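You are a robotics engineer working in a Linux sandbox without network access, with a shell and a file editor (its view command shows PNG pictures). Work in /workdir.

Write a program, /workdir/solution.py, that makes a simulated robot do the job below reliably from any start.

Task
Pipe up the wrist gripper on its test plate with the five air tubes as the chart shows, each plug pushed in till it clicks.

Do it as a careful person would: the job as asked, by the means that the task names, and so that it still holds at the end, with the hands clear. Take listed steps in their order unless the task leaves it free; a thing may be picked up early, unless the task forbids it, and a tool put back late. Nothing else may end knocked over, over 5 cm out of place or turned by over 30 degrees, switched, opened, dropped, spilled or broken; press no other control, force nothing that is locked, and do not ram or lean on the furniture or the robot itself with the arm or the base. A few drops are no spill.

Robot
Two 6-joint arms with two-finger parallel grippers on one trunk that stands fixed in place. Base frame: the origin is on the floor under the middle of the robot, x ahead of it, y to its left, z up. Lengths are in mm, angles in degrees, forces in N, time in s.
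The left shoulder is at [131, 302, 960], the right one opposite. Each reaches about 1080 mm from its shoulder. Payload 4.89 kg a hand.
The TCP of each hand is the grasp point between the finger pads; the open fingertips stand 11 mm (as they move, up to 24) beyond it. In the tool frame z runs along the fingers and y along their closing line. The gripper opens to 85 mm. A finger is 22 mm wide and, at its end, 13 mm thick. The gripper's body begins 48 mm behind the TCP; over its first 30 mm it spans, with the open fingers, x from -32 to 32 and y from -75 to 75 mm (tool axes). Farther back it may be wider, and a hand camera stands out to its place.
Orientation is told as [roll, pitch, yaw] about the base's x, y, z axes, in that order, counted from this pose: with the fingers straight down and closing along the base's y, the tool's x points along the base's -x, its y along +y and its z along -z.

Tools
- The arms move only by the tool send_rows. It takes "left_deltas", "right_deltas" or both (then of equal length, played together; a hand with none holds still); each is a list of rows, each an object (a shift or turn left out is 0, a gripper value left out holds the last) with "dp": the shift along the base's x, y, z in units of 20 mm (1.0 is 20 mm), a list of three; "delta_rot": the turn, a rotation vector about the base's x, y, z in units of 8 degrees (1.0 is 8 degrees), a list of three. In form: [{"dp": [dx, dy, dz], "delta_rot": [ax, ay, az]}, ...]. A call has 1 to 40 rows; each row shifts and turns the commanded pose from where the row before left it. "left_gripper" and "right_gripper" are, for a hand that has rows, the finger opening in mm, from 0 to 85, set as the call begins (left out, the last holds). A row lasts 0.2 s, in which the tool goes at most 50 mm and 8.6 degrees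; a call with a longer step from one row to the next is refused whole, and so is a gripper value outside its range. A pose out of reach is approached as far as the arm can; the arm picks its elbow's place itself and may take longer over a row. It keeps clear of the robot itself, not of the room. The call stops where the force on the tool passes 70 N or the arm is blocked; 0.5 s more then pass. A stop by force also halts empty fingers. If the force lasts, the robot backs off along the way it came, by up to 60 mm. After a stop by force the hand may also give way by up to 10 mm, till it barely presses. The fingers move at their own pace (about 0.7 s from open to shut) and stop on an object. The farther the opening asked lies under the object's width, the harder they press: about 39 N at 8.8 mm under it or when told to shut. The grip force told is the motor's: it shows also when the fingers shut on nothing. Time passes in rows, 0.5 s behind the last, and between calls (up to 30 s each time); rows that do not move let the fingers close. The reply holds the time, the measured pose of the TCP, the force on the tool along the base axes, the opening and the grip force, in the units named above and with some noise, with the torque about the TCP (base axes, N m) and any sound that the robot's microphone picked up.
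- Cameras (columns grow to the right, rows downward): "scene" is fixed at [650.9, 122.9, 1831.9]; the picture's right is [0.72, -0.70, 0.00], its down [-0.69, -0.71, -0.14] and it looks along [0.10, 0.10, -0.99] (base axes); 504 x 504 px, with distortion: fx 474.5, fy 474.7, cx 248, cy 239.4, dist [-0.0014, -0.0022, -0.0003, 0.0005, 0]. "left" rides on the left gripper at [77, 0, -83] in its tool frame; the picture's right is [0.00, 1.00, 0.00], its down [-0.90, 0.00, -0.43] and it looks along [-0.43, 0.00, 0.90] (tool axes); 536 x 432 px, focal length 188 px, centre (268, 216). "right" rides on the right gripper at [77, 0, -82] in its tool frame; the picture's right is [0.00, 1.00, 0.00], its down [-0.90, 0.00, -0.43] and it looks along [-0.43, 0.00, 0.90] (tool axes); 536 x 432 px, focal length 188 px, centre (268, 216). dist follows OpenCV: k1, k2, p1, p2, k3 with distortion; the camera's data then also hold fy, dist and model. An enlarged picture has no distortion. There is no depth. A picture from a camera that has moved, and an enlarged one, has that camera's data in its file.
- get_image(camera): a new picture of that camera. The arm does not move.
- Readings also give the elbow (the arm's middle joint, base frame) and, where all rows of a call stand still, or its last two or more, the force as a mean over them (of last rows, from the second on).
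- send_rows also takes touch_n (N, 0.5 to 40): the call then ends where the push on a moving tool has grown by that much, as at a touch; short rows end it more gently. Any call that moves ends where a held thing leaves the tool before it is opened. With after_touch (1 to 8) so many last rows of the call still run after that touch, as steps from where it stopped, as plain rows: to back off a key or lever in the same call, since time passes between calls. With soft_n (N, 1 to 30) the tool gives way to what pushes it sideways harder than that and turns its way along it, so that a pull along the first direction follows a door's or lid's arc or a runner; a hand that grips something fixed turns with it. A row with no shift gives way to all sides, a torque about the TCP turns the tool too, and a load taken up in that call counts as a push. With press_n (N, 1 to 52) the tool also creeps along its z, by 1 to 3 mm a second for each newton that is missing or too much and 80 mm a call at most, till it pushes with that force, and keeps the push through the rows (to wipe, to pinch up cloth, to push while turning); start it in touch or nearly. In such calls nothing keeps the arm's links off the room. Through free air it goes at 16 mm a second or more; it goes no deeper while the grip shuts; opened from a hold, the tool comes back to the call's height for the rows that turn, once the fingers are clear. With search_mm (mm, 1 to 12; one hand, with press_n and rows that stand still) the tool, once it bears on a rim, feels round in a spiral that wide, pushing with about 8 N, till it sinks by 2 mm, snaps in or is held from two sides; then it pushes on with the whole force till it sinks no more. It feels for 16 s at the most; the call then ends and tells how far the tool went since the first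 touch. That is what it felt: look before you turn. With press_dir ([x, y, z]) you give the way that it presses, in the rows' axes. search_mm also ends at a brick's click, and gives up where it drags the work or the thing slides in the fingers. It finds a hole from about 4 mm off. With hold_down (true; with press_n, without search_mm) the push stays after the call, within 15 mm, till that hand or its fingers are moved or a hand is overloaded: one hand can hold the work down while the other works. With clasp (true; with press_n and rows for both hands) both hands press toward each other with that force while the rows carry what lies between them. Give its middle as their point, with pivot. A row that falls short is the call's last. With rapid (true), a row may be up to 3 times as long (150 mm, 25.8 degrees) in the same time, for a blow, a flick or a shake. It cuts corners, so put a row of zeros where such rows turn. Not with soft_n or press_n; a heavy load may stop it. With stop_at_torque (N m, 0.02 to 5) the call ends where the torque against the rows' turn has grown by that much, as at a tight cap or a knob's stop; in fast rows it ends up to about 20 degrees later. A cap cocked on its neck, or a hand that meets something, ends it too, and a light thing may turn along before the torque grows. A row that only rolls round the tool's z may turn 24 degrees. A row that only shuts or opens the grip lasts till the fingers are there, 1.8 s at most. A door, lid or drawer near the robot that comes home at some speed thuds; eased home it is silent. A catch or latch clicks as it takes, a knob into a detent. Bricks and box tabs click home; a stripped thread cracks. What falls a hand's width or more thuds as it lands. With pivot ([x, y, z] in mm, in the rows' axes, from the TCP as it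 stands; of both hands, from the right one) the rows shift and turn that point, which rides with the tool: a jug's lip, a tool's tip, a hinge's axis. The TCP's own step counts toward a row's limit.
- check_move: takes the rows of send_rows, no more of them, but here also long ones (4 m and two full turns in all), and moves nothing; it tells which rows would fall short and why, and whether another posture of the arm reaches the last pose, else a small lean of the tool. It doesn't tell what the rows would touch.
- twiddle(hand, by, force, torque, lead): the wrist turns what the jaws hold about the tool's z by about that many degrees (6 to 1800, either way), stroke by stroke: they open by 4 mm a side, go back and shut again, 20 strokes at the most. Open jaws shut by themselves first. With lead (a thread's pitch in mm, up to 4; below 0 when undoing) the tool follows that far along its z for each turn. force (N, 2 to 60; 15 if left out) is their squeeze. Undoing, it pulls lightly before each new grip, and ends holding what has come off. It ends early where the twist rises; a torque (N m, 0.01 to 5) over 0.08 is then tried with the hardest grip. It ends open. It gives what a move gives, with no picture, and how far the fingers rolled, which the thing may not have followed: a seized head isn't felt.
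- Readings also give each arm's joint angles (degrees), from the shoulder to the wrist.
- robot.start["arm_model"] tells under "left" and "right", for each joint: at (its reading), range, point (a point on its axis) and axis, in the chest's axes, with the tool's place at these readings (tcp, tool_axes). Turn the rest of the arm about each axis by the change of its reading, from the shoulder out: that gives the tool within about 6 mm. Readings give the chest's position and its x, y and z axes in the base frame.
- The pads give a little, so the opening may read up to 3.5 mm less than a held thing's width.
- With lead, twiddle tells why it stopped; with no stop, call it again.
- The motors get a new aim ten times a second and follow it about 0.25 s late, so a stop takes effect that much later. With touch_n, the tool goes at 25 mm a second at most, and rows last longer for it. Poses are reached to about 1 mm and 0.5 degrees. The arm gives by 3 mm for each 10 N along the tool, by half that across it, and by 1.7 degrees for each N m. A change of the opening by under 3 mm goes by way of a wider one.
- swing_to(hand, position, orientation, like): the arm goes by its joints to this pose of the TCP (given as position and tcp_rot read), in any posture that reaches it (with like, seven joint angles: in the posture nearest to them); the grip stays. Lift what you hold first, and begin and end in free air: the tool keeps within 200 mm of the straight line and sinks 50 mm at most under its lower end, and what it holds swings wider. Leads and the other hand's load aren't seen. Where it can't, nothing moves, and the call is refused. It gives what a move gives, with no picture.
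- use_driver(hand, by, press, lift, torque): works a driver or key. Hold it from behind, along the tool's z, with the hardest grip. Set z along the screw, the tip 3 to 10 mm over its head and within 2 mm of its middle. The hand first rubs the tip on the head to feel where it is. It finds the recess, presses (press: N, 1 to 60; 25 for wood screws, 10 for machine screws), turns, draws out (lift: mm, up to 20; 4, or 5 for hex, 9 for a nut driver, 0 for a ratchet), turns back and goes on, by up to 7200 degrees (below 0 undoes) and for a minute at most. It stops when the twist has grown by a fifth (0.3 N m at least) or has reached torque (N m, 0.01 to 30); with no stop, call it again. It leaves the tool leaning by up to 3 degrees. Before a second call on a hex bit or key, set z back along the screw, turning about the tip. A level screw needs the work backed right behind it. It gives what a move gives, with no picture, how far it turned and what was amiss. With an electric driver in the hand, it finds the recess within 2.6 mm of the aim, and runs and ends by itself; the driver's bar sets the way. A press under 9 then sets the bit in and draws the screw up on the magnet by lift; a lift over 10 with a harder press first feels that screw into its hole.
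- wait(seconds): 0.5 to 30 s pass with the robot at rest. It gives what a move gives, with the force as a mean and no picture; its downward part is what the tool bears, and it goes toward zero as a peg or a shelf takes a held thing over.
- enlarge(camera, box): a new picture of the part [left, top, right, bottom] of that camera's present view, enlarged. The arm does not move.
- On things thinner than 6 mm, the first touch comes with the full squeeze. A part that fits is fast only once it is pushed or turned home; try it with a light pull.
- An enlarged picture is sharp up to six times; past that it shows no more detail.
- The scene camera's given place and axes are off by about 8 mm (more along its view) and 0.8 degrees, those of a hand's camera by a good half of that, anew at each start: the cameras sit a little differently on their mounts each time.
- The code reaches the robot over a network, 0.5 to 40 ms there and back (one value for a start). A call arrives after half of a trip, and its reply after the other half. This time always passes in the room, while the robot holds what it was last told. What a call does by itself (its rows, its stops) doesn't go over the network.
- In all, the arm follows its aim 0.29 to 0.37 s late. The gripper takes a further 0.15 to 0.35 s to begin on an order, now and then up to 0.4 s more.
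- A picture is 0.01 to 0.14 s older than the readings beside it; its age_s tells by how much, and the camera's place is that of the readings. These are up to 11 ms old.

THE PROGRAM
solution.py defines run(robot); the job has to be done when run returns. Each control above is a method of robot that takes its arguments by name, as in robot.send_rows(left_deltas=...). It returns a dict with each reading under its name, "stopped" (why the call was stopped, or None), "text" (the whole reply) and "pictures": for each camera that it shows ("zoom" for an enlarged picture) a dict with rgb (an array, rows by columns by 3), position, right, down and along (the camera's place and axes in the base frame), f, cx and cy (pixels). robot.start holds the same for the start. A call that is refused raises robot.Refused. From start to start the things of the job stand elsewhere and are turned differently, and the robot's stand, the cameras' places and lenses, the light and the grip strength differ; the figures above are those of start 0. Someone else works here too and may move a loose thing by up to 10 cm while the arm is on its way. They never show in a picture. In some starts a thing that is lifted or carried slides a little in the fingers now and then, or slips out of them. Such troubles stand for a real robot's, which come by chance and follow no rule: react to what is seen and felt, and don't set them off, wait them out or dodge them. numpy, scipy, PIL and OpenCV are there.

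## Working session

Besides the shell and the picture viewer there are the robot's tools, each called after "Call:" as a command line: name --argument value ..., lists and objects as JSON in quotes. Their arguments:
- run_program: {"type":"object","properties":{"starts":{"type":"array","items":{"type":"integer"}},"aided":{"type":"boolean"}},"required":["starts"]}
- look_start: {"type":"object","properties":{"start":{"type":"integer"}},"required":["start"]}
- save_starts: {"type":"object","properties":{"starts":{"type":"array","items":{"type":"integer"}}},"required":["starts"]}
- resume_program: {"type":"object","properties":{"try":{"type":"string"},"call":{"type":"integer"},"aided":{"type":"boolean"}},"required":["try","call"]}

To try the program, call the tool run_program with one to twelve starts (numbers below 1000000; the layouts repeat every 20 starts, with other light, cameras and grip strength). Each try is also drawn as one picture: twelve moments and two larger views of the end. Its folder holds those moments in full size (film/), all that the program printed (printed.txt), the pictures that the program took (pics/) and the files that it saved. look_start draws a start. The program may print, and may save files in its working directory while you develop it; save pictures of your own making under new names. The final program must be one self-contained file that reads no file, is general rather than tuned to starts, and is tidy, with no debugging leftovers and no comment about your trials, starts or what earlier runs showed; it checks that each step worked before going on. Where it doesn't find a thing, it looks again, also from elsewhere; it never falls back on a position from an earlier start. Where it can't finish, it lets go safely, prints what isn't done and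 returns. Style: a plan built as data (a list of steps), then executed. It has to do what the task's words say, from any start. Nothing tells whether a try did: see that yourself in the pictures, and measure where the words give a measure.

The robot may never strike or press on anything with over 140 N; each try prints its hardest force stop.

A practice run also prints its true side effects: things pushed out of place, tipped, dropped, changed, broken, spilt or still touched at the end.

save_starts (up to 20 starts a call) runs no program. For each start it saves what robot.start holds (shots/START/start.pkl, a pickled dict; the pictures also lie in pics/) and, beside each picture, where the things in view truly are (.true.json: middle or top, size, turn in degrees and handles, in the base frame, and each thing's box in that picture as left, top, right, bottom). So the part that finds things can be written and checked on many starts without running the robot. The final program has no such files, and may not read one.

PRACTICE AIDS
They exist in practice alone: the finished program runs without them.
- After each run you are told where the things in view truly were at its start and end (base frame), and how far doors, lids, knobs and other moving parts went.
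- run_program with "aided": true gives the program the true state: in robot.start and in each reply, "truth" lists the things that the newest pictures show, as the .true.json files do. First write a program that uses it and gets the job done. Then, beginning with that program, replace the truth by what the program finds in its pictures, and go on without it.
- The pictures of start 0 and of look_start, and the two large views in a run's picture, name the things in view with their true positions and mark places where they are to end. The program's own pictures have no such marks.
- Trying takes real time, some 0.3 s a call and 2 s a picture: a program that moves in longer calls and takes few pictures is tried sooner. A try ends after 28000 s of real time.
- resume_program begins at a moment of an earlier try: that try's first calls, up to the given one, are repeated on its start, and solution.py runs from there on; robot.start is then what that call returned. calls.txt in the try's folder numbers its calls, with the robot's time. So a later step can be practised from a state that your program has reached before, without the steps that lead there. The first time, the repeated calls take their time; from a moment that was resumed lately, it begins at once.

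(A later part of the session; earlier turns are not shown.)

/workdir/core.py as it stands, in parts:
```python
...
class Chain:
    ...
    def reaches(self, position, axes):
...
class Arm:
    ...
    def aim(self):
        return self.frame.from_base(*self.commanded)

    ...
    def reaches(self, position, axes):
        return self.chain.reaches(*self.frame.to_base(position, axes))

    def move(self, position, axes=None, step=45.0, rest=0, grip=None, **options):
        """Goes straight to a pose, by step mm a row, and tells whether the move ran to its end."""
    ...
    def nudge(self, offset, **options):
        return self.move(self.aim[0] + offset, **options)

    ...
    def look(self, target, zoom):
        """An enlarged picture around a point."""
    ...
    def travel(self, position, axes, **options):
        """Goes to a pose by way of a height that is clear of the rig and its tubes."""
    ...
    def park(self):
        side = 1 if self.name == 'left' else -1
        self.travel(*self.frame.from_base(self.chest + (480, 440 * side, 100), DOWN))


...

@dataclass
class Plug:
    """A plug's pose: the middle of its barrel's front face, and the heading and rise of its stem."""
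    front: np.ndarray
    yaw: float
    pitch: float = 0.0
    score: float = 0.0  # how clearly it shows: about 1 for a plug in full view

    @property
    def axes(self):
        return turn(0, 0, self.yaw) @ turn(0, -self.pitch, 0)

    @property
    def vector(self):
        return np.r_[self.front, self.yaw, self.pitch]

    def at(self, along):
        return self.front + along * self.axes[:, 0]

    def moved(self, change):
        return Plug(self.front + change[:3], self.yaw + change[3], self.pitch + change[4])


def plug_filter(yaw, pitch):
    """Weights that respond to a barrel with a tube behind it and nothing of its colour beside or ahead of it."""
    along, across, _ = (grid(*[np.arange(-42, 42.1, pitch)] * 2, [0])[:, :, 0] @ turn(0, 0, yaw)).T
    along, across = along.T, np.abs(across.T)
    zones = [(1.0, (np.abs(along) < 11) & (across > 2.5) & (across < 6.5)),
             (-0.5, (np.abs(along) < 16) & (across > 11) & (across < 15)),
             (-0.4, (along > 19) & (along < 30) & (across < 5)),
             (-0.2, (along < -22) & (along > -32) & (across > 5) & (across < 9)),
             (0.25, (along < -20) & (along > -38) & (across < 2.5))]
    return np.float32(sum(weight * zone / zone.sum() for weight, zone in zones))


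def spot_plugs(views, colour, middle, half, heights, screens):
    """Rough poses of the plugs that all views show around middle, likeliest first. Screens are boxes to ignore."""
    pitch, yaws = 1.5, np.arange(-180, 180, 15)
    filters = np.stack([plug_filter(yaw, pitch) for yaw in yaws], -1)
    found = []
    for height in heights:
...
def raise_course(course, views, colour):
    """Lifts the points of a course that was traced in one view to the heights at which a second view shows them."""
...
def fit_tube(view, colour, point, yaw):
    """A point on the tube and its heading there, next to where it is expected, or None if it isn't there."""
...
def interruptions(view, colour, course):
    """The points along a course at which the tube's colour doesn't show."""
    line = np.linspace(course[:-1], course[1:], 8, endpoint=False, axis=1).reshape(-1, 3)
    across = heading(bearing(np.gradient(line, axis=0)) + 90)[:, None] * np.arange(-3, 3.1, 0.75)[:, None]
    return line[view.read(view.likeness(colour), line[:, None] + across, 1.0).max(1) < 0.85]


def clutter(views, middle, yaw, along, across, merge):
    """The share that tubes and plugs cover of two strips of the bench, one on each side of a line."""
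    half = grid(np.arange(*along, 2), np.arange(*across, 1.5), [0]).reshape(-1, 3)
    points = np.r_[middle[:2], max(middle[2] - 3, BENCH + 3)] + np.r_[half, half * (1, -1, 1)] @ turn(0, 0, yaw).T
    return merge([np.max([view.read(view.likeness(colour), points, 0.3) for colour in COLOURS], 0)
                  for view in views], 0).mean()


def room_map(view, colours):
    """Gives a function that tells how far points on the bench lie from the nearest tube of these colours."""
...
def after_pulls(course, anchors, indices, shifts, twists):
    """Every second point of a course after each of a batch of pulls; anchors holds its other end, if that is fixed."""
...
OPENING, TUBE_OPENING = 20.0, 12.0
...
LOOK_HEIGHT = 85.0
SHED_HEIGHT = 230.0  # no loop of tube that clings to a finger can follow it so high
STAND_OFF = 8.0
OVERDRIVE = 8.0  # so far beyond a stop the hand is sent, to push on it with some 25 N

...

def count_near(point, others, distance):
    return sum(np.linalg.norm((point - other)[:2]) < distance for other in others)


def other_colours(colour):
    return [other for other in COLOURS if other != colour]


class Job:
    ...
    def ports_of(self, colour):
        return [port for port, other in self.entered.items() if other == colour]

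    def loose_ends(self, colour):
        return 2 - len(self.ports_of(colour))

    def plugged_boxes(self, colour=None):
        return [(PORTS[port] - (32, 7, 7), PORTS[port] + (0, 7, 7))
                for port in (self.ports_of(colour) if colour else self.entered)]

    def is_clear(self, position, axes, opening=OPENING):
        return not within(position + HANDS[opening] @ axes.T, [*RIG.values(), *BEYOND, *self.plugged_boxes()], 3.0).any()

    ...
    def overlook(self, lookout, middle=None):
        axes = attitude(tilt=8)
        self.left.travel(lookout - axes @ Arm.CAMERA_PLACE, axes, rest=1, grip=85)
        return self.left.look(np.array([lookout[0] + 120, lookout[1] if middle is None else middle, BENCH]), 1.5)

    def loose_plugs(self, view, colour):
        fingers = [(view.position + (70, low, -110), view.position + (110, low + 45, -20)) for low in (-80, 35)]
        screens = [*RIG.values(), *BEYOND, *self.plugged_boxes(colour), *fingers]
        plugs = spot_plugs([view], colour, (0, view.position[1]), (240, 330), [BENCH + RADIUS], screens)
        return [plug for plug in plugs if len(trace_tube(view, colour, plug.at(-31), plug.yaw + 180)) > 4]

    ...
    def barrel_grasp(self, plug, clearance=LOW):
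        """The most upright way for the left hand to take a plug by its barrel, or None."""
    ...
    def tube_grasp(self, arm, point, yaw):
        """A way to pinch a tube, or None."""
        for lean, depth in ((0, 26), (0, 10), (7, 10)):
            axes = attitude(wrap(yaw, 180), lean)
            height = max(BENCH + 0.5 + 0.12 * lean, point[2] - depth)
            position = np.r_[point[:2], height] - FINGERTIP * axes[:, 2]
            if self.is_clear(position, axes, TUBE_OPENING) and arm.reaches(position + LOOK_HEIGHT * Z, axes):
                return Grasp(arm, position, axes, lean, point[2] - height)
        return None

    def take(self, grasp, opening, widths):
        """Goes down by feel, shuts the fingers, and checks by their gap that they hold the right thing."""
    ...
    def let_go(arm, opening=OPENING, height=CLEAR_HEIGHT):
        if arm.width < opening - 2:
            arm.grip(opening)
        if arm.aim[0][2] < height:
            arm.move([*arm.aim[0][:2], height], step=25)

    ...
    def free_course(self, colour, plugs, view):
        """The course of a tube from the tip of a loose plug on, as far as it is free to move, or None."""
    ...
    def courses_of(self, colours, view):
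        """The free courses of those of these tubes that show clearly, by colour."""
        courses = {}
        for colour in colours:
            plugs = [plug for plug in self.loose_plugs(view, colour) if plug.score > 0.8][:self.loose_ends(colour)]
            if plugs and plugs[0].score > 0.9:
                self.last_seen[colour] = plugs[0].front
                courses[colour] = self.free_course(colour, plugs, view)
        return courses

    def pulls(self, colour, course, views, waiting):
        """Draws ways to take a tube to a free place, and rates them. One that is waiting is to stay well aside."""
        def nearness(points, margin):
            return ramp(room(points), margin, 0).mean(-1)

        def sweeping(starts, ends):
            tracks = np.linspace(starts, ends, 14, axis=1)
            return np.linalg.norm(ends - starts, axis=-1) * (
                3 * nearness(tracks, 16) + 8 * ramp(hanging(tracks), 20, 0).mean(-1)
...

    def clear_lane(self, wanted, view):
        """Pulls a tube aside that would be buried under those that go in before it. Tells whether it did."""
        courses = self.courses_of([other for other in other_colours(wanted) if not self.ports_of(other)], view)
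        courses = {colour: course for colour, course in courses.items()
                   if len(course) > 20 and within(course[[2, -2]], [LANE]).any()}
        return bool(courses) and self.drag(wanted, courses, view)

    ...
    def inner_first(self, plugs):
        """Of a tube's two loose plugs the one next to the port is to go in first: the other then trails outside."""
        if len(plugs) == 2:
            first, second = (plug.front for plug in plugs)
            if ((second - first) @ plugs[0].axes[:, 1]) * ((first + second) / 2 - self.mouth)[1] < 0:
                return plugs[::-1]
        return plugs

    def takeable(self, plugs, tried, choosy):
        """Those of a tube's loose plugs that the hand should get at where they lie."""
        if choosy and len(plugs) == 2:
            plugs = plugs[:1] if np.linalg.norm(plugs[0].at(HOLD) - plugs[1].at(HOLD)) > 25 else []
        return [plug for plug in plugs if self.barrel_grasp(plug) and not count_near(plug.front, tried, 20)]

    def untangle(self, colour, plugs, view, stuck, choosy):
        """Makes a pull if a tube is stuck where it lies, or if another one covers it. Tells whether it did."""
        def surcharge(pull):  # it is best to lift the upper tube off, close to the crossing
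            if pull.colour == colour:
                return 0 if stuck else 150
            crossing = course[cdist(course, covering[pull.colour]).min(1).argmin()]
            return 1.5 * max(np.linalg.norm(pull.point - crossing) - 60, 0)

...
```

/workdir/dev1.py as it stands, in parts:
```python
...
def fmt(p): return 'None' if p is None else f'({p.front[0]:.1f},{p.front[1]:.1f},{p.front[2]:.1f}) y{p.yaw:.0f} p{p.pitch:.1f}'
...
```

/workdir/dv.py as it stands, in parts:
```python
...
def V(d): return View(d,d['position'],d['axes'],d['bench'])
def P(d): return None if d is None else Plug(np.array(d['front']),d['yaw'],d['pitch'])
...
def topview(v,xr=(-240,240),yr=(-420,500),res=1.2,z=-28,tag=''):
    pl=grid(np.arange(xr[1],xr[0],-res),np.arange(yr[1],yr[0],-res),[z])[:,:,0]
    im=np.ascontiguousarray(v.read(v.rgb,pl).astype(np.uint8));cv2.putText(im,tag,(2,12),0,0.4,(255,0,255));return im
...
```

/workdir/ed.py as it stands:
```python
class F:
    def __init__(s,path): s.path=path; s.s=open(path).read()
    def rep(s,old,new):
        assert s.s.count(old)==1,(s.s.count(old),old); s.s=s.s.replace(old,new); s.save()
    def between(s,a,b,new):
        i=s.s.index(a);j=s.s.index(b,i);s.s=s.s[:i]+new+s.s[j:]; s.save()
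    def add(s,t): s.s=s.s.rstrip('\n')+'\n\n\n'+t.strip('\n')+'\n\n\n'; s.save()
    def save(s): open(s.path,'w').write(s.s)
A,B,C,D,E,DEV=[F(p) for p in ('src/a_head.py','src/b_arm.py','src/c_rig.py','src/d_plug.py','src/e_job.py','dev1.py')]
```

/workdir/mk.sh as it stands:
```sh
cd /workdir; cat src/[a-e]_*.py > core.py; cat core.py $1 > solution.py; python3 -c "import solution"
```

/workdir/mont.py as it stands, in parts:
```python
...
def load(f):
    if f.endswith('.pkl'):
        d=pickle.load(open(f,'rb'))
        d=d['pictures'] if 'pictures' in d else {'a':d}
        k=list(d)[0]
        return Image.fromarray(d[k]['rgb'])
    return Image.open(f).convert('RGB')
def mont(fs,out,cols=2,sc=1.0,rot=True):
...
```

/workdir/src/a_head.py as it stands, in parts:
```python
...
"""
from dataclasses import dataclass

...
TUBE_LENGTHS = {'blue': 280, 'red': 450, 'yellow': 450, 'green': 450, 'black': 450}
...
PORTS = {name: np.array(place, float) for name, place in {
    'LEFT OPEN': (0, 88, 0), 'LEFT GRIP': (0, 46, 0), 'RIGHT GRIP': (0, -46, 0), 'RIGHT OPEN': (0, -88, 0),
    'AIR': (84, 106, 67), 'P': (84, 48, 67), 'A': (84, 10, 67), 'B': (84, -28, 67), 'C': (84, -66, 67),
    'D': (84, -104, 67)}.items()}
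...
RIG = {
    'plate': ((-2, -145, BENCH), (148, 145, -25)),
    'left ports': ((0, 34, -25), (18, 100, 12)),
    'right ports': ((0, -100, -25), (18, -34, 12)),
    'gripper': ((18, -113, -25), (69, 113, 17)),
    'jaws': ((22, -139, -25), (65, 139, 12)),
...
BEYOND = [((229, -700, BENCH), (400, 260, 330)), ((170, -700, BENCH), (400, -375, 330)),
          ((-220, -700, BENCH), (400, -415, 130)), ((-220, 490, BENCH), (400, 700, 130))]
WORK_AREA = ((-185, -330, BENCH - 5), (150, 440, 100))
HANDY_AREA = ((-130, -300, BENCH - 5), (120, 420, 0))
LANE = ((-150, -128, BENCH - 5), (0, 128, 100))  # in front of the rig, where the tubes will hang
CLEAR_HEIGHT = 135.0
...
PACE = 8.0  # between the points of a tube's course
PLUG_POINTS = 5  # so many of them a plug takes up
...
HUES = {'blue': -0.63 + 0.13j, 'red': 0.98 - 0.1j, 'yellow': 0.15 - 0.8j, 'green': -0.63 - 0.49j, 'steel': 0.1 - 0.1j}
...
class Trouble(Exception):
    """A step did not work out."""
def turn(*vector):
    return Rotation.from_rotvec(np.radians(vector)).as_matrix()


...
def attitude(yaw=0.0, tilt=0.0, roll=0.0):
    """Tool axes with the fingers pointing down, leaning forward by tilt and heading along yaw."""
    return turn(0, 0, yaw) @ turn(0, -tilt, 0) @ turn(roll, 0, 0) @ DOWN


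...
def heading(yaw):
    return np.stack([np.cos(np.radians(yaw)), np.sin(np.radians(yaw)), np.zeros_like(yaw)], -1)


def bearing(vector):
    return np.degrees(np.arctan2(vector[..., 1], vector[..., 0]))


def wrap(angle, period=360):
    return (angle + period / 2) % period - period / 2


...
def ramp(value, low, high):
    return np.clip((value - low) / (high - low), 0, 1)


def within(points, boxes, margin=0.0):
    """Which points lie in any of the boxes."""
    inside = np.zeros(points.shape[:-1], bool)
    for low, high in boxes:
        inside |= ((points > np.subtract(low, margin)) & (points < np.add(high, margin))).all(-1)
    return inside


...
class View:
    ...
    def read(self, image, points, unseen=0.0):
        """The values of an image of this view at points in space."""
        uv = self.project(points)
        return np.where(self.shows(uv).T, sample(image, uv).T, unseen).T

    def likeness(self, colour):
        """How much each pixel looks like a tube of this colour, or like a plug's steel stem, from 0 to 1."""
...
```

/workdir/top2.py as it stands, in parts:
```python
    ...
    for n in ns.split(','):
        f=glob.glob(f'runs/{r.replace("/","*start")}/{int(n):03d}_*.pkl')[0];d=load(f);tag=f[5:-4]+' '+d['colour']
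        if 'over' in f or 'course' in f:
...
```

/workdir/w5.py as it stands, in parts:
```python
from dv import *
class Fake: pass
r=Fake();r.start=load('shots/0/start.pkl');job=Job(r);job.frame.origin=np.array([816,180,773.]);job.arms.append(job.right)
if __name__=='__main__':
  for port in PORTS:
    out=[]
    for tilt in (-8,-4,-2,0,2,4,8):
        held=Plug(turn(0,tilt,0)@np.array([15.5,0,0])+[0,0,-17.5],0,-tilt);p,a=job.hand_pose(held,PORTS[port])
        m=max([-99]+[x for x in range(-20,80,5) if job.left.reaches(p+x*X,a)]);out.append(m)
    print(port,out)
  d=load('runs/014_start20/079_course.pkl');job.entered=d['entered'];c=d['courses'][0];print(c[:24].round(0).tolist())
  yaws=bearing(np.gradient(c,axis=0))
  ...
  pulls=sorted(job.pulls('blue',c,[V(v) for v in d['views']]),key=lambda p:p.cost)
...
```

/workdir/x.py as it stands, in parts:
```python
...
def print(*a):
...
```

View /workdir/v/a.png

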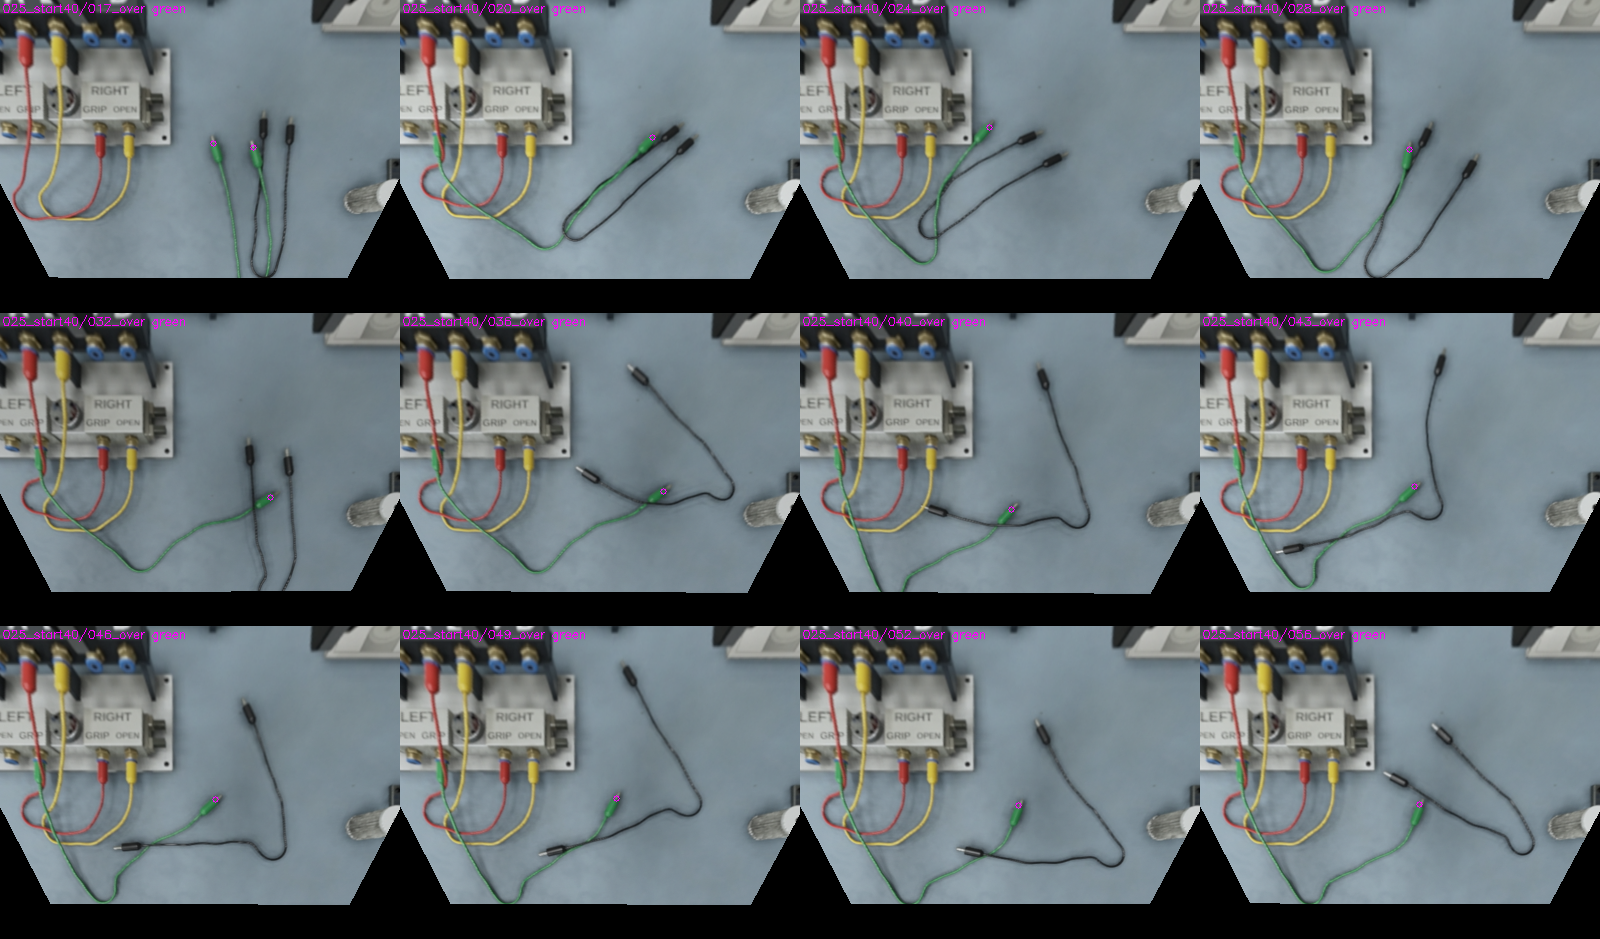

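```bash
cd /workdir; python3 - <<'E'
from ed import *
E.between('''@dataclass
class Pull:''','def count_near','''@dataclass
class Pull:
    """A way to move a loose tube: pinch it at point, lift it, take it to goal and turn it by twist."""
    cost: float
    colour: str
    point: np.ndarray
    goal: np.ndarray
    yaw: float
    twist: float
    plug: Plug  # where its plug should then lie
    lift: float
    lead: np.ndarray  # from where, against the goal, the hand comes down


class Space:
    """The room that the rig and the other tubes leave for moving a tube. Its methods rate moves by costs."""

    def __init__(self, view, others, hanging, obstacles):
        self.room, self.hanging, self.obstacles = room_map(view, others), room_map(view, hanging), obstacles

    def nearness(self, points, margin):
        return ramp(self.room(points), margin, 0).mean(-1)

    def sweeping(self, starts, ends, low=True):
        """For going straight from starts to ends. Only what goes low meets the tubes that lie loose."""
        tracks = np.linspace(starts, ends, 14, axis=1)
        return np.linalg.norm(ends - starts, axis=-1) * (
            3 * low * self.nearness(tracks, 16) + 8 * ramp(self.hanging(tracks), 20, 0).mean(-1)
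            + 2 * within(tracks, self.obstacles, 8).mean(-1))

    def lying(self, courses, waiting):
        """For coming to lie along these courses. A tube that is waiting for its turn is to stay well aside."""
        barrels = courses[:, 1]
        tubes = (600 * self.nearness(courses, 30) + 250 * self.nearness(courses[:, :4], 45)
                 + 120 * ramp(self.room(courses).min(-1), 20, 8))
        fixtures = 30 * within(courses, self.obstacles + BEYOND, 8).sum(-1) + 120 * within(barrels, self.obstacles, 45)
        overhang = 2 * np.maximum(-270 - courses[..., 0].min(-1), 0) + 0.3 * np.abs(barrels[:, 0] + 20)
        in_the_way = 300 * ramp(np.abs(courses[..., 1]), 260, 160).mean(-1) + 40 * within(courses, [LANE], 25).sum(-1)
        return tubes + fixtures + overhang + waiting * in_the_way


''')
E.rep('''def other_colours(colour):''','''def is_short(colour):
    """Whether a tube can be lifted right off the bench."""
    return TUBE_LENGTHS[colour] < 1.5 * HOIST_HEIGHT


def tube_yaws(course):
    return bearing(np.gradient(course, axis=0))


def tangling(course, after):
    """The cost of pulls after which a loose tube's two legs lie too close, or would have passed through each other."""
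    gaps = np.linalg.norm(after[:, :6, None] - after[:, None, -7:], axis=-1)
    side = np.cross(after[:, 0] - after[:, 2], after[:, -2] - after[:, 1])[:, 2]
    crossed = side * wrap(np.diff(tube_yaws(course))).sum() > 0
    return 8 * np.maximum(42 - gaps[:, 1].min(-1), 0) + 10 * np.maximum(15 - gaps.min((1, 2)), 0) + 300 * crossed


def list_pulls(colour, course, indices, goals, twists, after, costs, lift, leads):
    yaws = wrap(tube_yaws(course), 180)
    plugs = [Plug(points[0], bearing(points[0] - points[2])) for points in after]
    return [Pull(cost, colour, course[i], goal, yaws[i], twist, plug, lift, lead)
            for cost, i, goal, twist, plug, lead in zip(costs, indices, goals, twists, plugs, leads)
            if within(plug.front, [HANDY_AREA])]


def other_colours(colour):''')
E.rep("STAND_OFF = 8.0\n","DRAG_HEIGHT, HOIST_HEIGHT = 15.0, 205.0\nSTAND_OFF = 8.0\n")
E.rep("axes = attitude(wrap(yaw, 180), lean)","axes = attitude(yaw, lean)")
E.between("    def pulls(self, colour, course, views, waiting):","    def clear_lane",'''    def pinch_costs(self, course, views, anchored):
        """The cost of pinching a tube at each point of its course."""
        yaws, costs = wrap(tube_yaws(course), 180), np.full(len(course), np.inf)
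        for i in range(PLUG_POINTS + 1, len(course) - (1 if anchored else PLUG_POINTS + 1), 2):
            if any(self.tube_grasp(arm, course[i], yaws[i]) for arm in self.arms):
                share = clutter(views, course[i], yaws[i], (-14, 15), (6, 21), np.mean)
                costs[i] = 1500 * share + 200 * ramp(share, 0.01, 0.05) + 150 * count_near(course[i], self.pinched, 20)
        return costs

    def slides(self, colour, course, pinch_costs, space, waiting):
        """Draws ways to slide a tube over the bench, and rates the likelier ones by where it would come to lie."""
        anchors = [PORTS[port] - 30 * X for port in self.ports_of(colour)]
        indices = self.random.integers(len(course), size=20000)
        ways, distances, twists = self.random.uniform((-180, 30, -50), (180, 220, 50), (len(indices), 3)).T
        goals = course[indices] + distances[:, None] * heading(ways)
        pushed = (heading(ways) @ course.T).max(1) - (heading(ways) * course[indices]).sum(1)
        costs = pinch_costs[indices] + space.sweeping(course[indices], goals) + 0.8 * np.maximum(pushed - 50, 0)
        costs[~within(goals, [WORK_AREA])] = np.inf
        for anchor in anchors:
            leash = 0.9 * (TUBE_LENGTHS[colour] - PACE * (indices - PLUG_POINTS))
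            costs[np.linalg.norm(goals - anchor, axis=1) > leash] = np.inf
        chosen = np.argsort(costs + self.random.uniform(0, 150, len(costs)))[:min(900, np.isfinite(costs).sum())]
        if not len(chosen):
            return []
        indices, goals, twists = indices[chosen], goals[chosen], twists[chosen]
        after = after_pulls(course, anchors, indices, goals - course[indices], twists)
        costs = (costs[chosen] + 0.1 * distances[chosen] + 0.3 * np.abs(twists)
                 + space.sweeping(course[[2]], after[:, 1]) + space.lying(after, waiting))
        if not anchors:
            costs += space.sweeping(course[[-2]], after[:, -1]) + tangling(course, after)
        return list_pulls(colour, course, indices, goals, twists, after, costs, DRAG_HEIGHT, 0 * goals)

    def hoists(self, colour, course, pinch_costs, space):
        """Draws ways to lift a short tube over the others and to lay it down on the far left, and rates them."""
        indices = self.random.integers(len(course), size=6000)
        indices = indices[np.isfinite(pinch_costs[indices])]
        xs, ys, twists = self.random.uniform((-160, 260, -40), (60, 450, 40), (len(indices), 3)).T
        goals, off_bend = np.c_[xs, ys, course[indices, 2]], PACE * (indices - len(course) / 2)
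        after = np.array([goal + (course[::2] - course[i]) @ turn(0, 0, twist).T
                          for i, goal, twist in zip(indices, goals, twists)]).reshape(len(indices), -1, 3)
        costs = (pinch_costs[indices] + np.abs(off_bend) + 0.3 * np.abs(twists) + 0.8 * (450 - ys)
                 + space.sweeping(course[indices], goals, low=False) + space.lying(after, True))
        # The plug of the far leg lands first. Coming down from its side leaves the two legs apart.
        along = heading(tube_yaws(course)[indices] + twists) * np.sign(off_bend + 1)[:, None]
        across = np.cross(Z, along)
        across *= np.sign(((after.mean(1) - goals) * across).sum(1))[:, None]
        return list_pulls(colour, course, indices, goals, twists, after, costs, HOIST_HEIGHT, 60 * along + 50 * across)

    def pulls(self, colour, course, views, waiting):
        """Rated ways to take a tube to a free place."""
        others, anchored = other_colours(colour), bool(self.ports_of(colour))
        hanging = [other for other in others if self.ports_of(other)]
        space = Space(views[0], others, hanging, [RIG['plate'], *self.plugged_boxes()])
        pinch_costs = self.pinch_costs(course, views, anchored)
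        if not np.isfinite(pinch_costs).any():
            return []
        pulls = self.slides(colour, course, pinch_costs, space, waiting)
        if waiting and is_short(colour) and not anchored:  # slid along, it is apt to hook into a longer tube's bend
            pulls = [replace(pull, cost=pull.cost + 400) for pull in pulls]
            pulls += self.hoists(colour, course, pinch_costs, space)
        return pulls

    def can_pull(self, grasp, pull):
        shift = (pull.goal + pull.lead - pull.point) * (1, 1, 0)
        way = [(grasp.position + pull.lift * Z + share * shift, turn(0, 0, share * pull.twist) @ grasp.axes)
               for share in (0, 0.25, 0.5, 0.75, 1)]
        return (all(self.is_clear(*pose, TUBE_OPENING) for pose in way[1:])
                and self.is_clear(way[-1][0] - pull.lead - (pull.lift - DRAG_HEIGHT) * Z, way[-1][1], TUBE_OPENING)
                and grasp.arm.reaches(*way[0]) and grasp.arm.reaches(*way[-1])
                and grasp.arm.reaches(pull.goal + CLEAR_HEIGHT * Z, way[-1][1]))

    def choose_pull(self, pulls, wanted):
        """The first of the pulls that a hand can make, and its grasp."""
        for pull in pulls:
            if pull.colour != wanted or self.barrel_grasp(pull.plug):
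                grasps = filter(None, [self.tube_grasp(arm, pull.point, pull.yaw) for arm in self.arms])
                for grasp in sorted(grasps, key=lambda grasp: grasp.lean):
                    if self.can_pull(grasp, pull):
                        return pull, grasp
        return None, None

    def make_pull(self, pull, grasp):
        arm, axes = grasp.arm, turn(0, 0, pull.twist) @ grasp.axes
        arm.travel(grasp.position + LOOK_HEIGHT * Z, grasp.axes, rest=1, grip=TUBE_OPENING)
        found = fit_tube(arm.look(pull.point, 2.5), pull.colour, pull.point, pull.yaw)
        grasp = found and self.tube_grasp(arm, *found)
        if not grasp:
            raise Trouble('the tube is no longer there')
        self.take(grasp, TUBE_OPENING, (0.8, 5.5))
        floor = arm.aim[0][2] + 4
        arm.nudge(pull.lift * Z, step=20)
        start = arm.aim[0]
        if arm.move(np.r_[(pull.goal + pull.lead)[:2], start[2]], axes, step=15, touch_n=10):
            arm.move(np.r_[pull.goal[:2], floor], step=10, touch_n=5)
        else:  # the tube has come taut
            arm.nudge(0.3 * (start - arm.aim[0]), step=15)
            arm.move(np.r_[arm.aim[0][:2], floor], step=10, touch_n=5)
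        self.last_seen[pull.colour] = pull.plug.front

    def drag(self, wanted, courses, view, surcharge=lambda pull: 0):
        """Pinches one of these tubes and takes it to a free place. Tells whether it found a way."""
        middle = np.concatenate(list(courses.values()))[:, 1].mean()
        views = [view, self.overlook(view.position - np.copysign(130, view.position[1]) * Y, middle)]
        pulls = [pull for colour, course in courses.items()
                 for pull in self.pulls(colour, raise_course(course, views, colour), views, colour != wanted)]
        pull, grasp = self.choose_pull(sorted(pulls, key=lambda pull: pull.cost + surcharge(pull)), wanted)
        if not pull:
            return False
        self.pinched.append(pull.point)
        if grasp.arm is self.right:
            self.left.park()
        try:
            self.make_pull(pull, grasp)
        finally:
            self.let_go(grasp.arm, TUBE_OPENING, SHED_HEIGHT if self.entered else CLEAR_HEIGHT)
            if grasp.arm is self.right:
                self.right.park()
        return True

''')
E.rep('''        courses = self.courses_of([other for other in other_colours(wanted) if not self.ports_of(other)], view)
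        courses = {colour: course for colour, course in courses.items()
                   if len(course) > 20 and within(course[[2, -2]], [LANE]).any()}
''','''        def is_in_lane(colour, course):
            return (within(course, [LANE], 30) if is_short(colour) else within(course[[2, -2]], [LANE])).any()

        courses = self.courses_of([other for other in other_colours(wanted) if not self.ports_of(other)], view)
        courses = {colour: course for colour, course in courses.items()
                   if len(course) > 20 and is_in_lane(colour, course)}
''')
E.rep("if plugs and plugs[0].score > 0.9:","if plugs and plugs[0].score > (0.9 if colour == 'black' else 0.82):")
A.rep("from dataclasses import dataclass","from dataclasses import dataclass, replace")
E
sh mk.sh; sed -n 1,200p runs/025_start28/log.txt | grep -n "covering\|LANE\|over" | cut -c1-130 | head -20; for s in 013 015 018; do :; done; grep -l "covering.*blue" runs/02*/log.txt
```

```text
4:   1 over (103,188,-26,y15,s1.15) (96,226,-26,y15,s1.12) | true (92,223,-26,y14) (101,187,-26,y14)
9:   4 over (60,238,-26,y0,s1.12) (76,182,-26,y0,s1.11) | true (58,237,-26,y-3) (74,181,-26,y-2)
13:   6 over (78,181,-26,y0,s1.12) (62,237,-26,y0,s1.11) | true (58,237,-26,y-3) (74,181,-26,y-2)
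18:   9 over (36,239,-26,y30,s0.96) | true (33,236,-26,y29) (34,221,-26,y39)
21:   11 over (37,239,-26,y30,s0.95) | true (33,236,-26,y29) (34,221,-26,y39)
26:   14 over (-50,239,-26,y15,s1.09) (-18,195,-26,y15,s1.08) | true (-53,239,-26,y19) (-22,195,-26,y18)
33:   17 over (123,325,-26,y0,s1.13) (123,286,-26,y0,s1.11) | true (120,324,-26,y2) (121,286,-26,y2)
34:      covering ['blue']
40:   21 over (116,262,-26,y0,s1.13) (123,325,-26,y0,s1.12) | true (120,324,-26,y2) (113,263,-26,y3)
41:      covering ['blue']
47:   25 over (117,324,-26,y0,s1.15) (114,263,-26,y0,s1.04) | true (114,324,-26,y-0) (112,261,-26,y-4)
48:      covering ['blue']
54:   29 over (156,355,-26,y-15,s1.14) (121,251,-26,y-30,s1.08) | true (154,353,-26,y-19) (119,250,-26,y-36)
55:      covering ['blue']
61:   33 over (130,361,-26,y0,s1.15) (111,265,-26,y-15,s1.09) | true (127,361,-26,y1) (108,263,-26,y-20)
62:      covering ['blue']
68:   37 over (126,362,-26,y0,s1.11) (90,267,-26,y-30,s1.06) | true (124,360,-26,y-3) (88,269,-26,y-26)
75:   40 over (-53,149,-26,y45,s1.05) | true (-53,153,-26,y53)
76:   41 over (-52,151,-26,y45,s1.02) | true (-53,153,-26,y53)
77:      covering ['blue', 'red']
runs/020_start33/log.txt
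runs/020_start35/log.txt
runs/020_start36/log.txt
runs/025_start28/log.txt
runs/025_start38/log.txt
runs/025_start39/log.txt
runs/025_start48/log.txt
```

```bash
cd /workdir; python3 - <<'E'
from ed import *
E.rep("(0.9 if colour == 'black' else 0.82)","0.85")
E
sh mk.sh; cat > w6.py <<'E'
from w5 import *
import time
ims=[]
for a in sys.argv[1:]:
    r,n=a.split(':');f=glob.glob(f'runs/{r.replace("/","*start")}/{int(n):03d}_*.pkl')[0];d=load(f);job.entered=d['entered'];colour=d['colour'];t=time.time()
    view=V(d['view']);g=glob.glob(f'runs/{r.replace("/","*start")}/{int(n)+1:03d}_course.pkl')
    views=[V(v) for v in load(g[0])['views']] if g else [view,view]
    job.overlook=lambda *a:views[1]
    res=[]
    job.make_pull=lambda p,g:res.append((p,g));job.let_go=lambda *a:0;job.left.park=job.right.park=lambda:0;job.pinched=[]
    plugs=job.inner_first(job.loose_plugs(view,colour)[:2-len(job.ports_of(colour))])
    cs={}
    old=Job.pulls
    job.pulls=lambda c,course,*a:(cs.__setitem__(c,course),old(job,c,course,*a))[1]
    job.clear_lane(colour,view) or job.untangle(colour,plugs,view,not job.takeable(plugs,[],True),True)
    p,g=res[0] if res else (None,None)
    print(a,list(cs),p and (p.colour,g.arm.name,round(p.cost),p.point,p.goal[:2],round(p.twist),p.lift,p.lead,fmt(p.plug)),round(time.time()-t,1))
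    y=view.position[1];im=topview(view,yr=(y-320,y+320),xr=(-270,230),res=1.6,tag=a);px=lambda p:(int((y+320-p[1])/1.6),int((230-p[0])/1.6))
    if p:
        c=cs[p.colour];i=np.linalg.norm(c-p.point,axis=1).argmin()
        aft=p.goal+(c[::2]-p.point)@turn(0,0,p.twist).T if p.lift>50 else after_pulls(c,[PORTS[k]-30*X for k in job.ports_of(p.colour)],np.array([i]),(p.goal-p.point)[None],np.array([p.twist]))[0]
        for q in aft: cv2.circle(im,px(q),1,(255,0,255))
        cv2.arrowedLine(im,px(p.point),px(p.goal),(255,255,255),1);cv2.line(im,px(p.goal),px(p.goal+p.lead),(255,255,0),1)
    ims.append(im)
mont(ims,'v/a.png',4,1,rot=False)
E
for s in 020_start33 020_start35 020_start36 025_start38 025_start39 025_start48; do echo $s $(grep -B1 "covering.*blue" runs/$s/log.txt | grep over | awk '{print $1}'); done
```

```text
020_start33 4 covering 8 covering 15 covering
020_start35 4 covering 8 covering 18 covering 22 covering 26 covering 30 covering
020_start36 1 covering 23 covering
025_start38 4 covering
025_start39 4 covering
025_start48 7 covering 11 covering 15 covering
```

```bash
cd /workdir; python3 w6.py 025/28:17 025/28:21 025/28:29 025/28:40 020/33:4 020/35:4 020/36:1 020/36:23 025/38:4 025/39:4 025/48:7 025/48:15
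```

```text
025/28:17 ['red', 'blue'] ('blue', 'left', 41, array([ 68.6, 252.1, -31. ]), array([-130.2,  413. ]), -2, 205.0, array([-23.9,  74.4,   0. ]), '(25.6,409.5,-29.0) y8 p0.0') 7.9
025/28:21 ['red', 'blue'] ('blue', 'left', 91, array([-18.6, 232.9, -29. ]), array([-150.9,  406.1]), 13, 205.0, array([78.1,  1.5,  0. ]), '(-4.6,380.2,-25.0) y20 p0.0') 6.1
025/28:29 ['red', 'blue'] ('blue', 'left', 218, array([-133. ,  360.5,  -29. ]), array([-143.8,  359.7]), -37, 205.0, array([ 27.1, -73.3,   0. ]), '(-41.0,323.0,-31.0) y-7 p0.0') 4.0
025/28:40 ['yellow', 'red'] ('red', 'left', 102, array([-21.1, 207.9, -31. ]), array([-103.1,  296. ]), -37, 15.0, array([-0.,  0., -0.]), '(-12.4,337.8,-26.0) y37 p0.0') 3.2
020/33:4 ['red', 'blue'] ('blue', 'left', 95, array([-147.8,  317.8,  -31. ]), array([-39.3, 400.1]), -28, 205.0, array([78. ,  3.9,  0. ]), '(108.2,389.7,-25.0) y-20 p0.0') 7.8
020/35:4 ['red', 'blue'] ('blue', 'left', 95, array([-10. , 397.2, -31. ]), array([-113.3,  402.9]), -29, 205.0, array([ 31.1, -71.7,   0. ]), '(-28.2,273.6,-23.0) y-43 p0.0') 7.3
020/36:1 ['yellow', 'blue'] ('yellow', 'left', 229, array([-70.8, 187.7, -31. ]), array([-177.6,  259.6]), -34, 15.0, array([-0.,  0., -0.]), '(2.1,192.5,-26.0) y-5 p0.0') 6.7
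020/36:23 ['yellow', 'blue'] ('blue', 'left', 95, array([ 19. , 220.5, -31. ]), array([-68.8, 415.8]), -32, 205.0, array([ 42.3, -65.6,   0. ]), '(21.4,348.1,-31.0) y-17 p0.0') 4.8
025/38:4 ['red', 'blue'] ('blue', 'left', 103, array([-22.2, 414.9, -31. ]), array([-143.2,  407.4]), -22, 205.0, array([ 18.1, -76. ,   0. ]), '(-69.5,292.9,-15.0) y-42 p0.0') 5.5
025/39:4 ['red', 'blue'] ('blue', 'left', 130, array([-70. , 352.5, -31. ]), array([-96.8, 395.7]), 13, 205.0, array([73.4, 26.7,  0. ]), '(-15.4,400.5,-27.0) y-25 p0.0') 6.8
025/48:7 ['red', 'blue'] ('blue', 'left', 45, array([ 65.7, 252.4, -31. ]), array([-142.7,  405.8]), -4, 205.0, array([-18.4,  75.9,   0. ]), '(10.7,396.6,-27.0) y6 p0.0') 7.6
025/48:15 ['red', 'blue'] ('blue', 'left', 119, array([-25.1, 232. , -31. ]), array([  0.7, 416.3]), -13, 205.0, array([74.7, 22.7, -0. ]), '(119.7,373.9,-29.0) y-15 p0.0') 4.3
```

View /workdir/v/a.png

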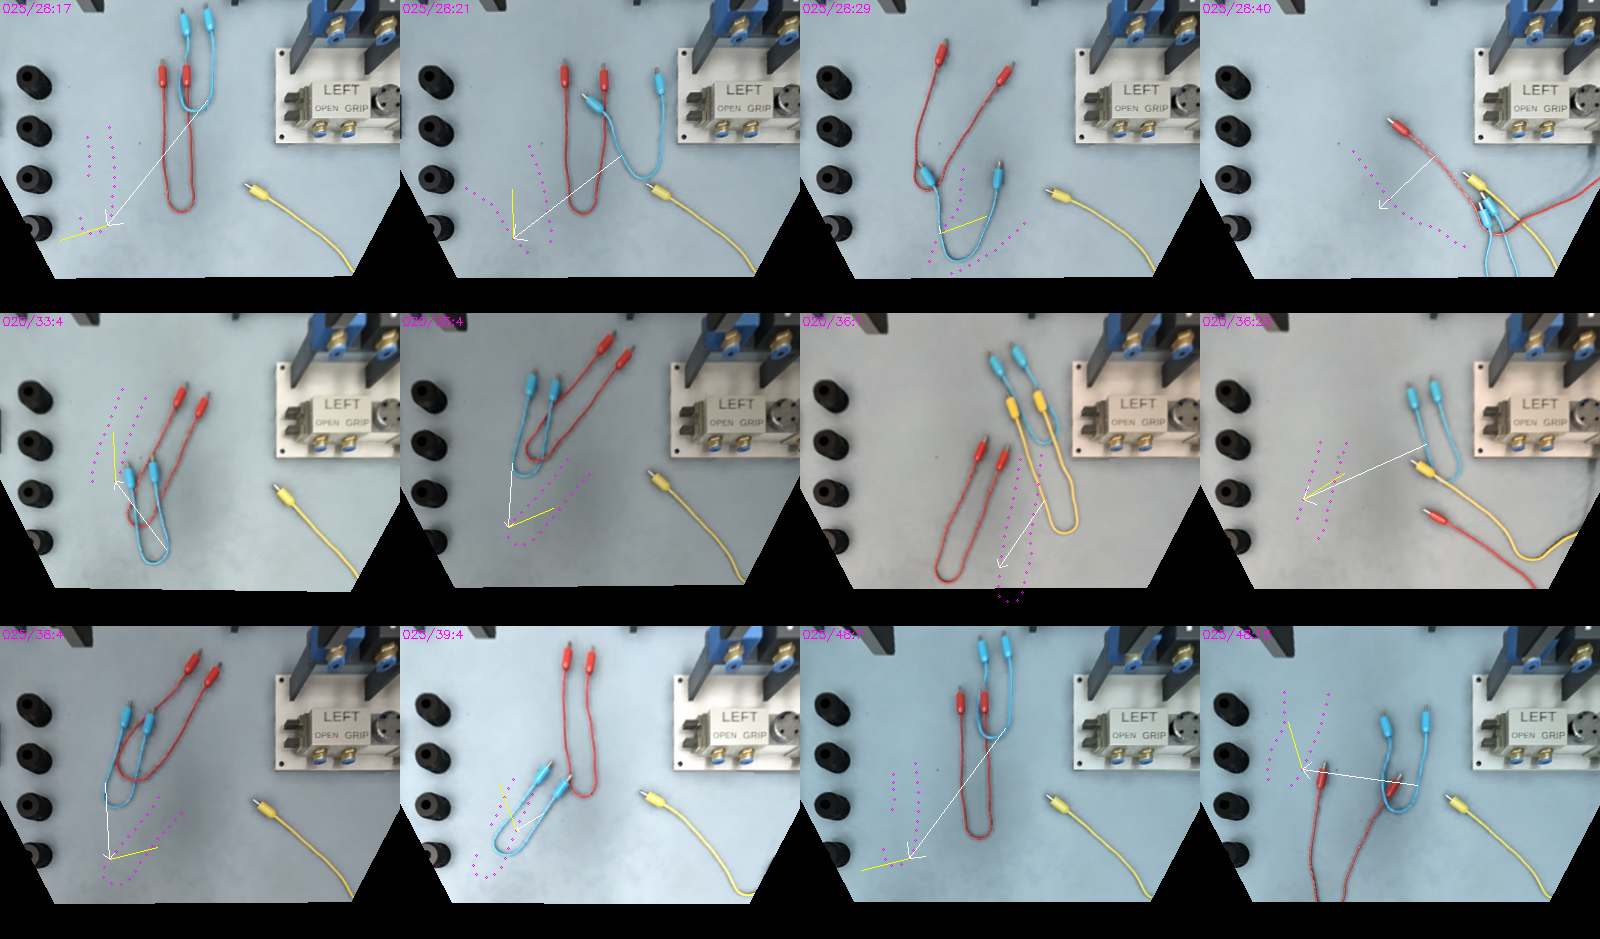

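```bash
cd /workdir; python3 - <<'E'
from w5 import *
ims=[]
for f in ('020_start33/004','020_start35/004','025_start38/004','025_start39/004','025_start48/007','020_start36/001','020_start36/023'):
    d=load(f'runs/{f}_over.pkl');v=V(d['view']);job.entered=d['entered'];colour=d['colour']
    b=np.mean([p['front'] for p in d['truth']['blue']],0)-[50,0,0]
    xr=(b[0]-100,b[0]+100);yr=(b[1]-90,b[1]+90)
    im=topview(v,xr,yr,0.5,tag=f)
    plugs=job.inner_first(job.loose_plugs(v,colour)[:2-len(job.ports_of(colour))]);course=job.free_course(colour,plugs,v)
    px=lambda p:(int((yr[1]-p[1])/.5),int((xr[1]-p[0])/.5))
    for g in interruptions(v,colour,course[3:-3]): cv2.circle(im,px(g),1,(255,255,255))
    bc=job.courses_of(['blue'],v)['blue']
    for g in interruptions(v,'blue',bc[3:-3]): cv2.circle(im,px(g),1,(0,0,0))
    ims.append(im)
mont(ims,'v/a.png',4,1,rot=False)
E
```

```text
(no output)
```

View /workdir/v/a.png

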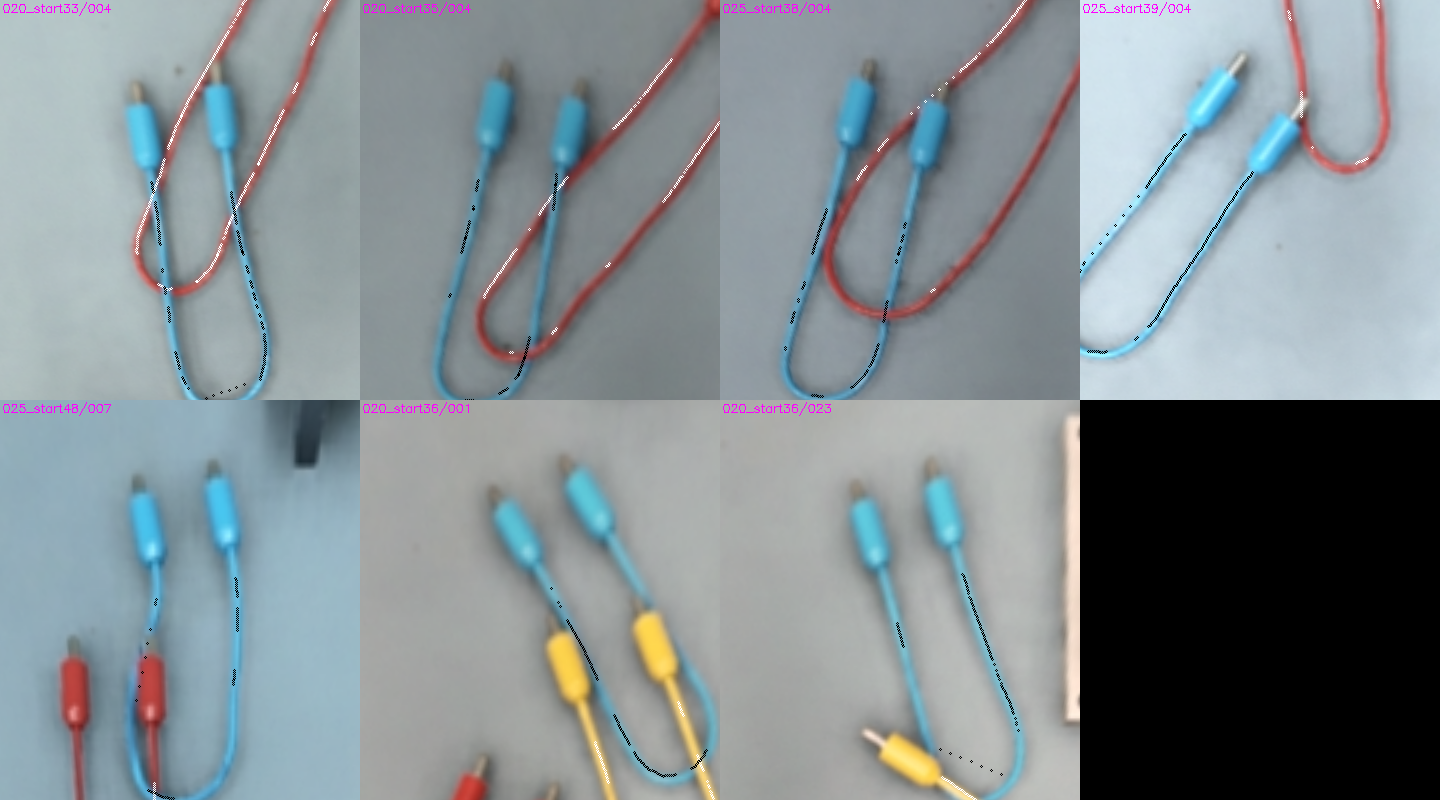

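```bash
cd /workdir; cat > cov.py <<'E'
from w5 import *
from multiprocessing import Pool
def strength(view,colour):
    red, green, blue = np.log((view.rgb + 8) / (view.bench_colour + 8)).T
    hue=red - green + 1j * (blue - green)
    if colour=='black': return np.float32(-np.max([red,green,blue],0).T)
    return np.float32(np.maximum((hue/HUES[colour]).real-np.abs((hue/HUES[colour]).imag),0).T)
def one(f):
    d=load(f);v=V(d['view']);job.entered=d['entered'];colour=d['colour']
    plugs=[P(p) for p in d['ests']][:job.loose_ends(colour)]
    for p in plugs: p.score=1
    if not plugs: return []
    course=job.free_course(colour,plugs,v)
    if course is None: return []
    ex=course[3:PLUG_POINTS+17] if job.ports_of(colour) else course[3:-3]
    if len(ex)<3: return []
    line=np.linspace(ex[:-1],ex[1:],8,endpoint=False,axis=1).reshape(-1,3)
    across=heading(bearing(np.gradient(line,axis=0))+90)[:,None]*np.arange(-3,3.1,.75)[:,None]
    s=v.read(np.ascontiguousarray(strength(v,colour)),line[:,None]+across,9).max(1);ref=np.median(s)
    lk=v.read(v.likeness(colour),line[:,None]+across,1).max(1)
    out=[]
    for o in other_colours(colour):
        if not job.loose_ends(o) or o=='black' and colour in('red','yellow','blue'): continue
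        near=room_map(v,[o])(line)<7
        from scipy.ndimage import label
        lab,n=label(near)
        for k in range(1,n+1):
            m=lab==k;i=np.flatnonzero(m)[s[m].argmin()];c=line[i]
            im=topview(v,(c[0]-22,c[0]+22),(c[1]-22,c[1]+22),0.4)[:110,:110].copy()
            cv2.putText(im,f'{colour[:3]} {s[i]/ref:.2f} {lk[m].min():.2f}',(1,10),0,0.38,(255,255,255));out.append((s[i]/ref,im,colour))
    return out
if __name__=='__main__':
    with Pool(2) as p: r=sum(p.map(one,sorted(glob.glob('runs/02[05]*/*_over.pkl'))),[])
    r=sorted([x for x in r if x[2]!='black'],key=lambda x:x[0]);print(len(r))
    r=r[::max(1,len(r)//110)][:126]
    mont([x[1] for x in r],'v/a.png',14,1,rot=False)
E
OMP_NUM_THREADS=1 python3 cov.py
```

```text
161
```

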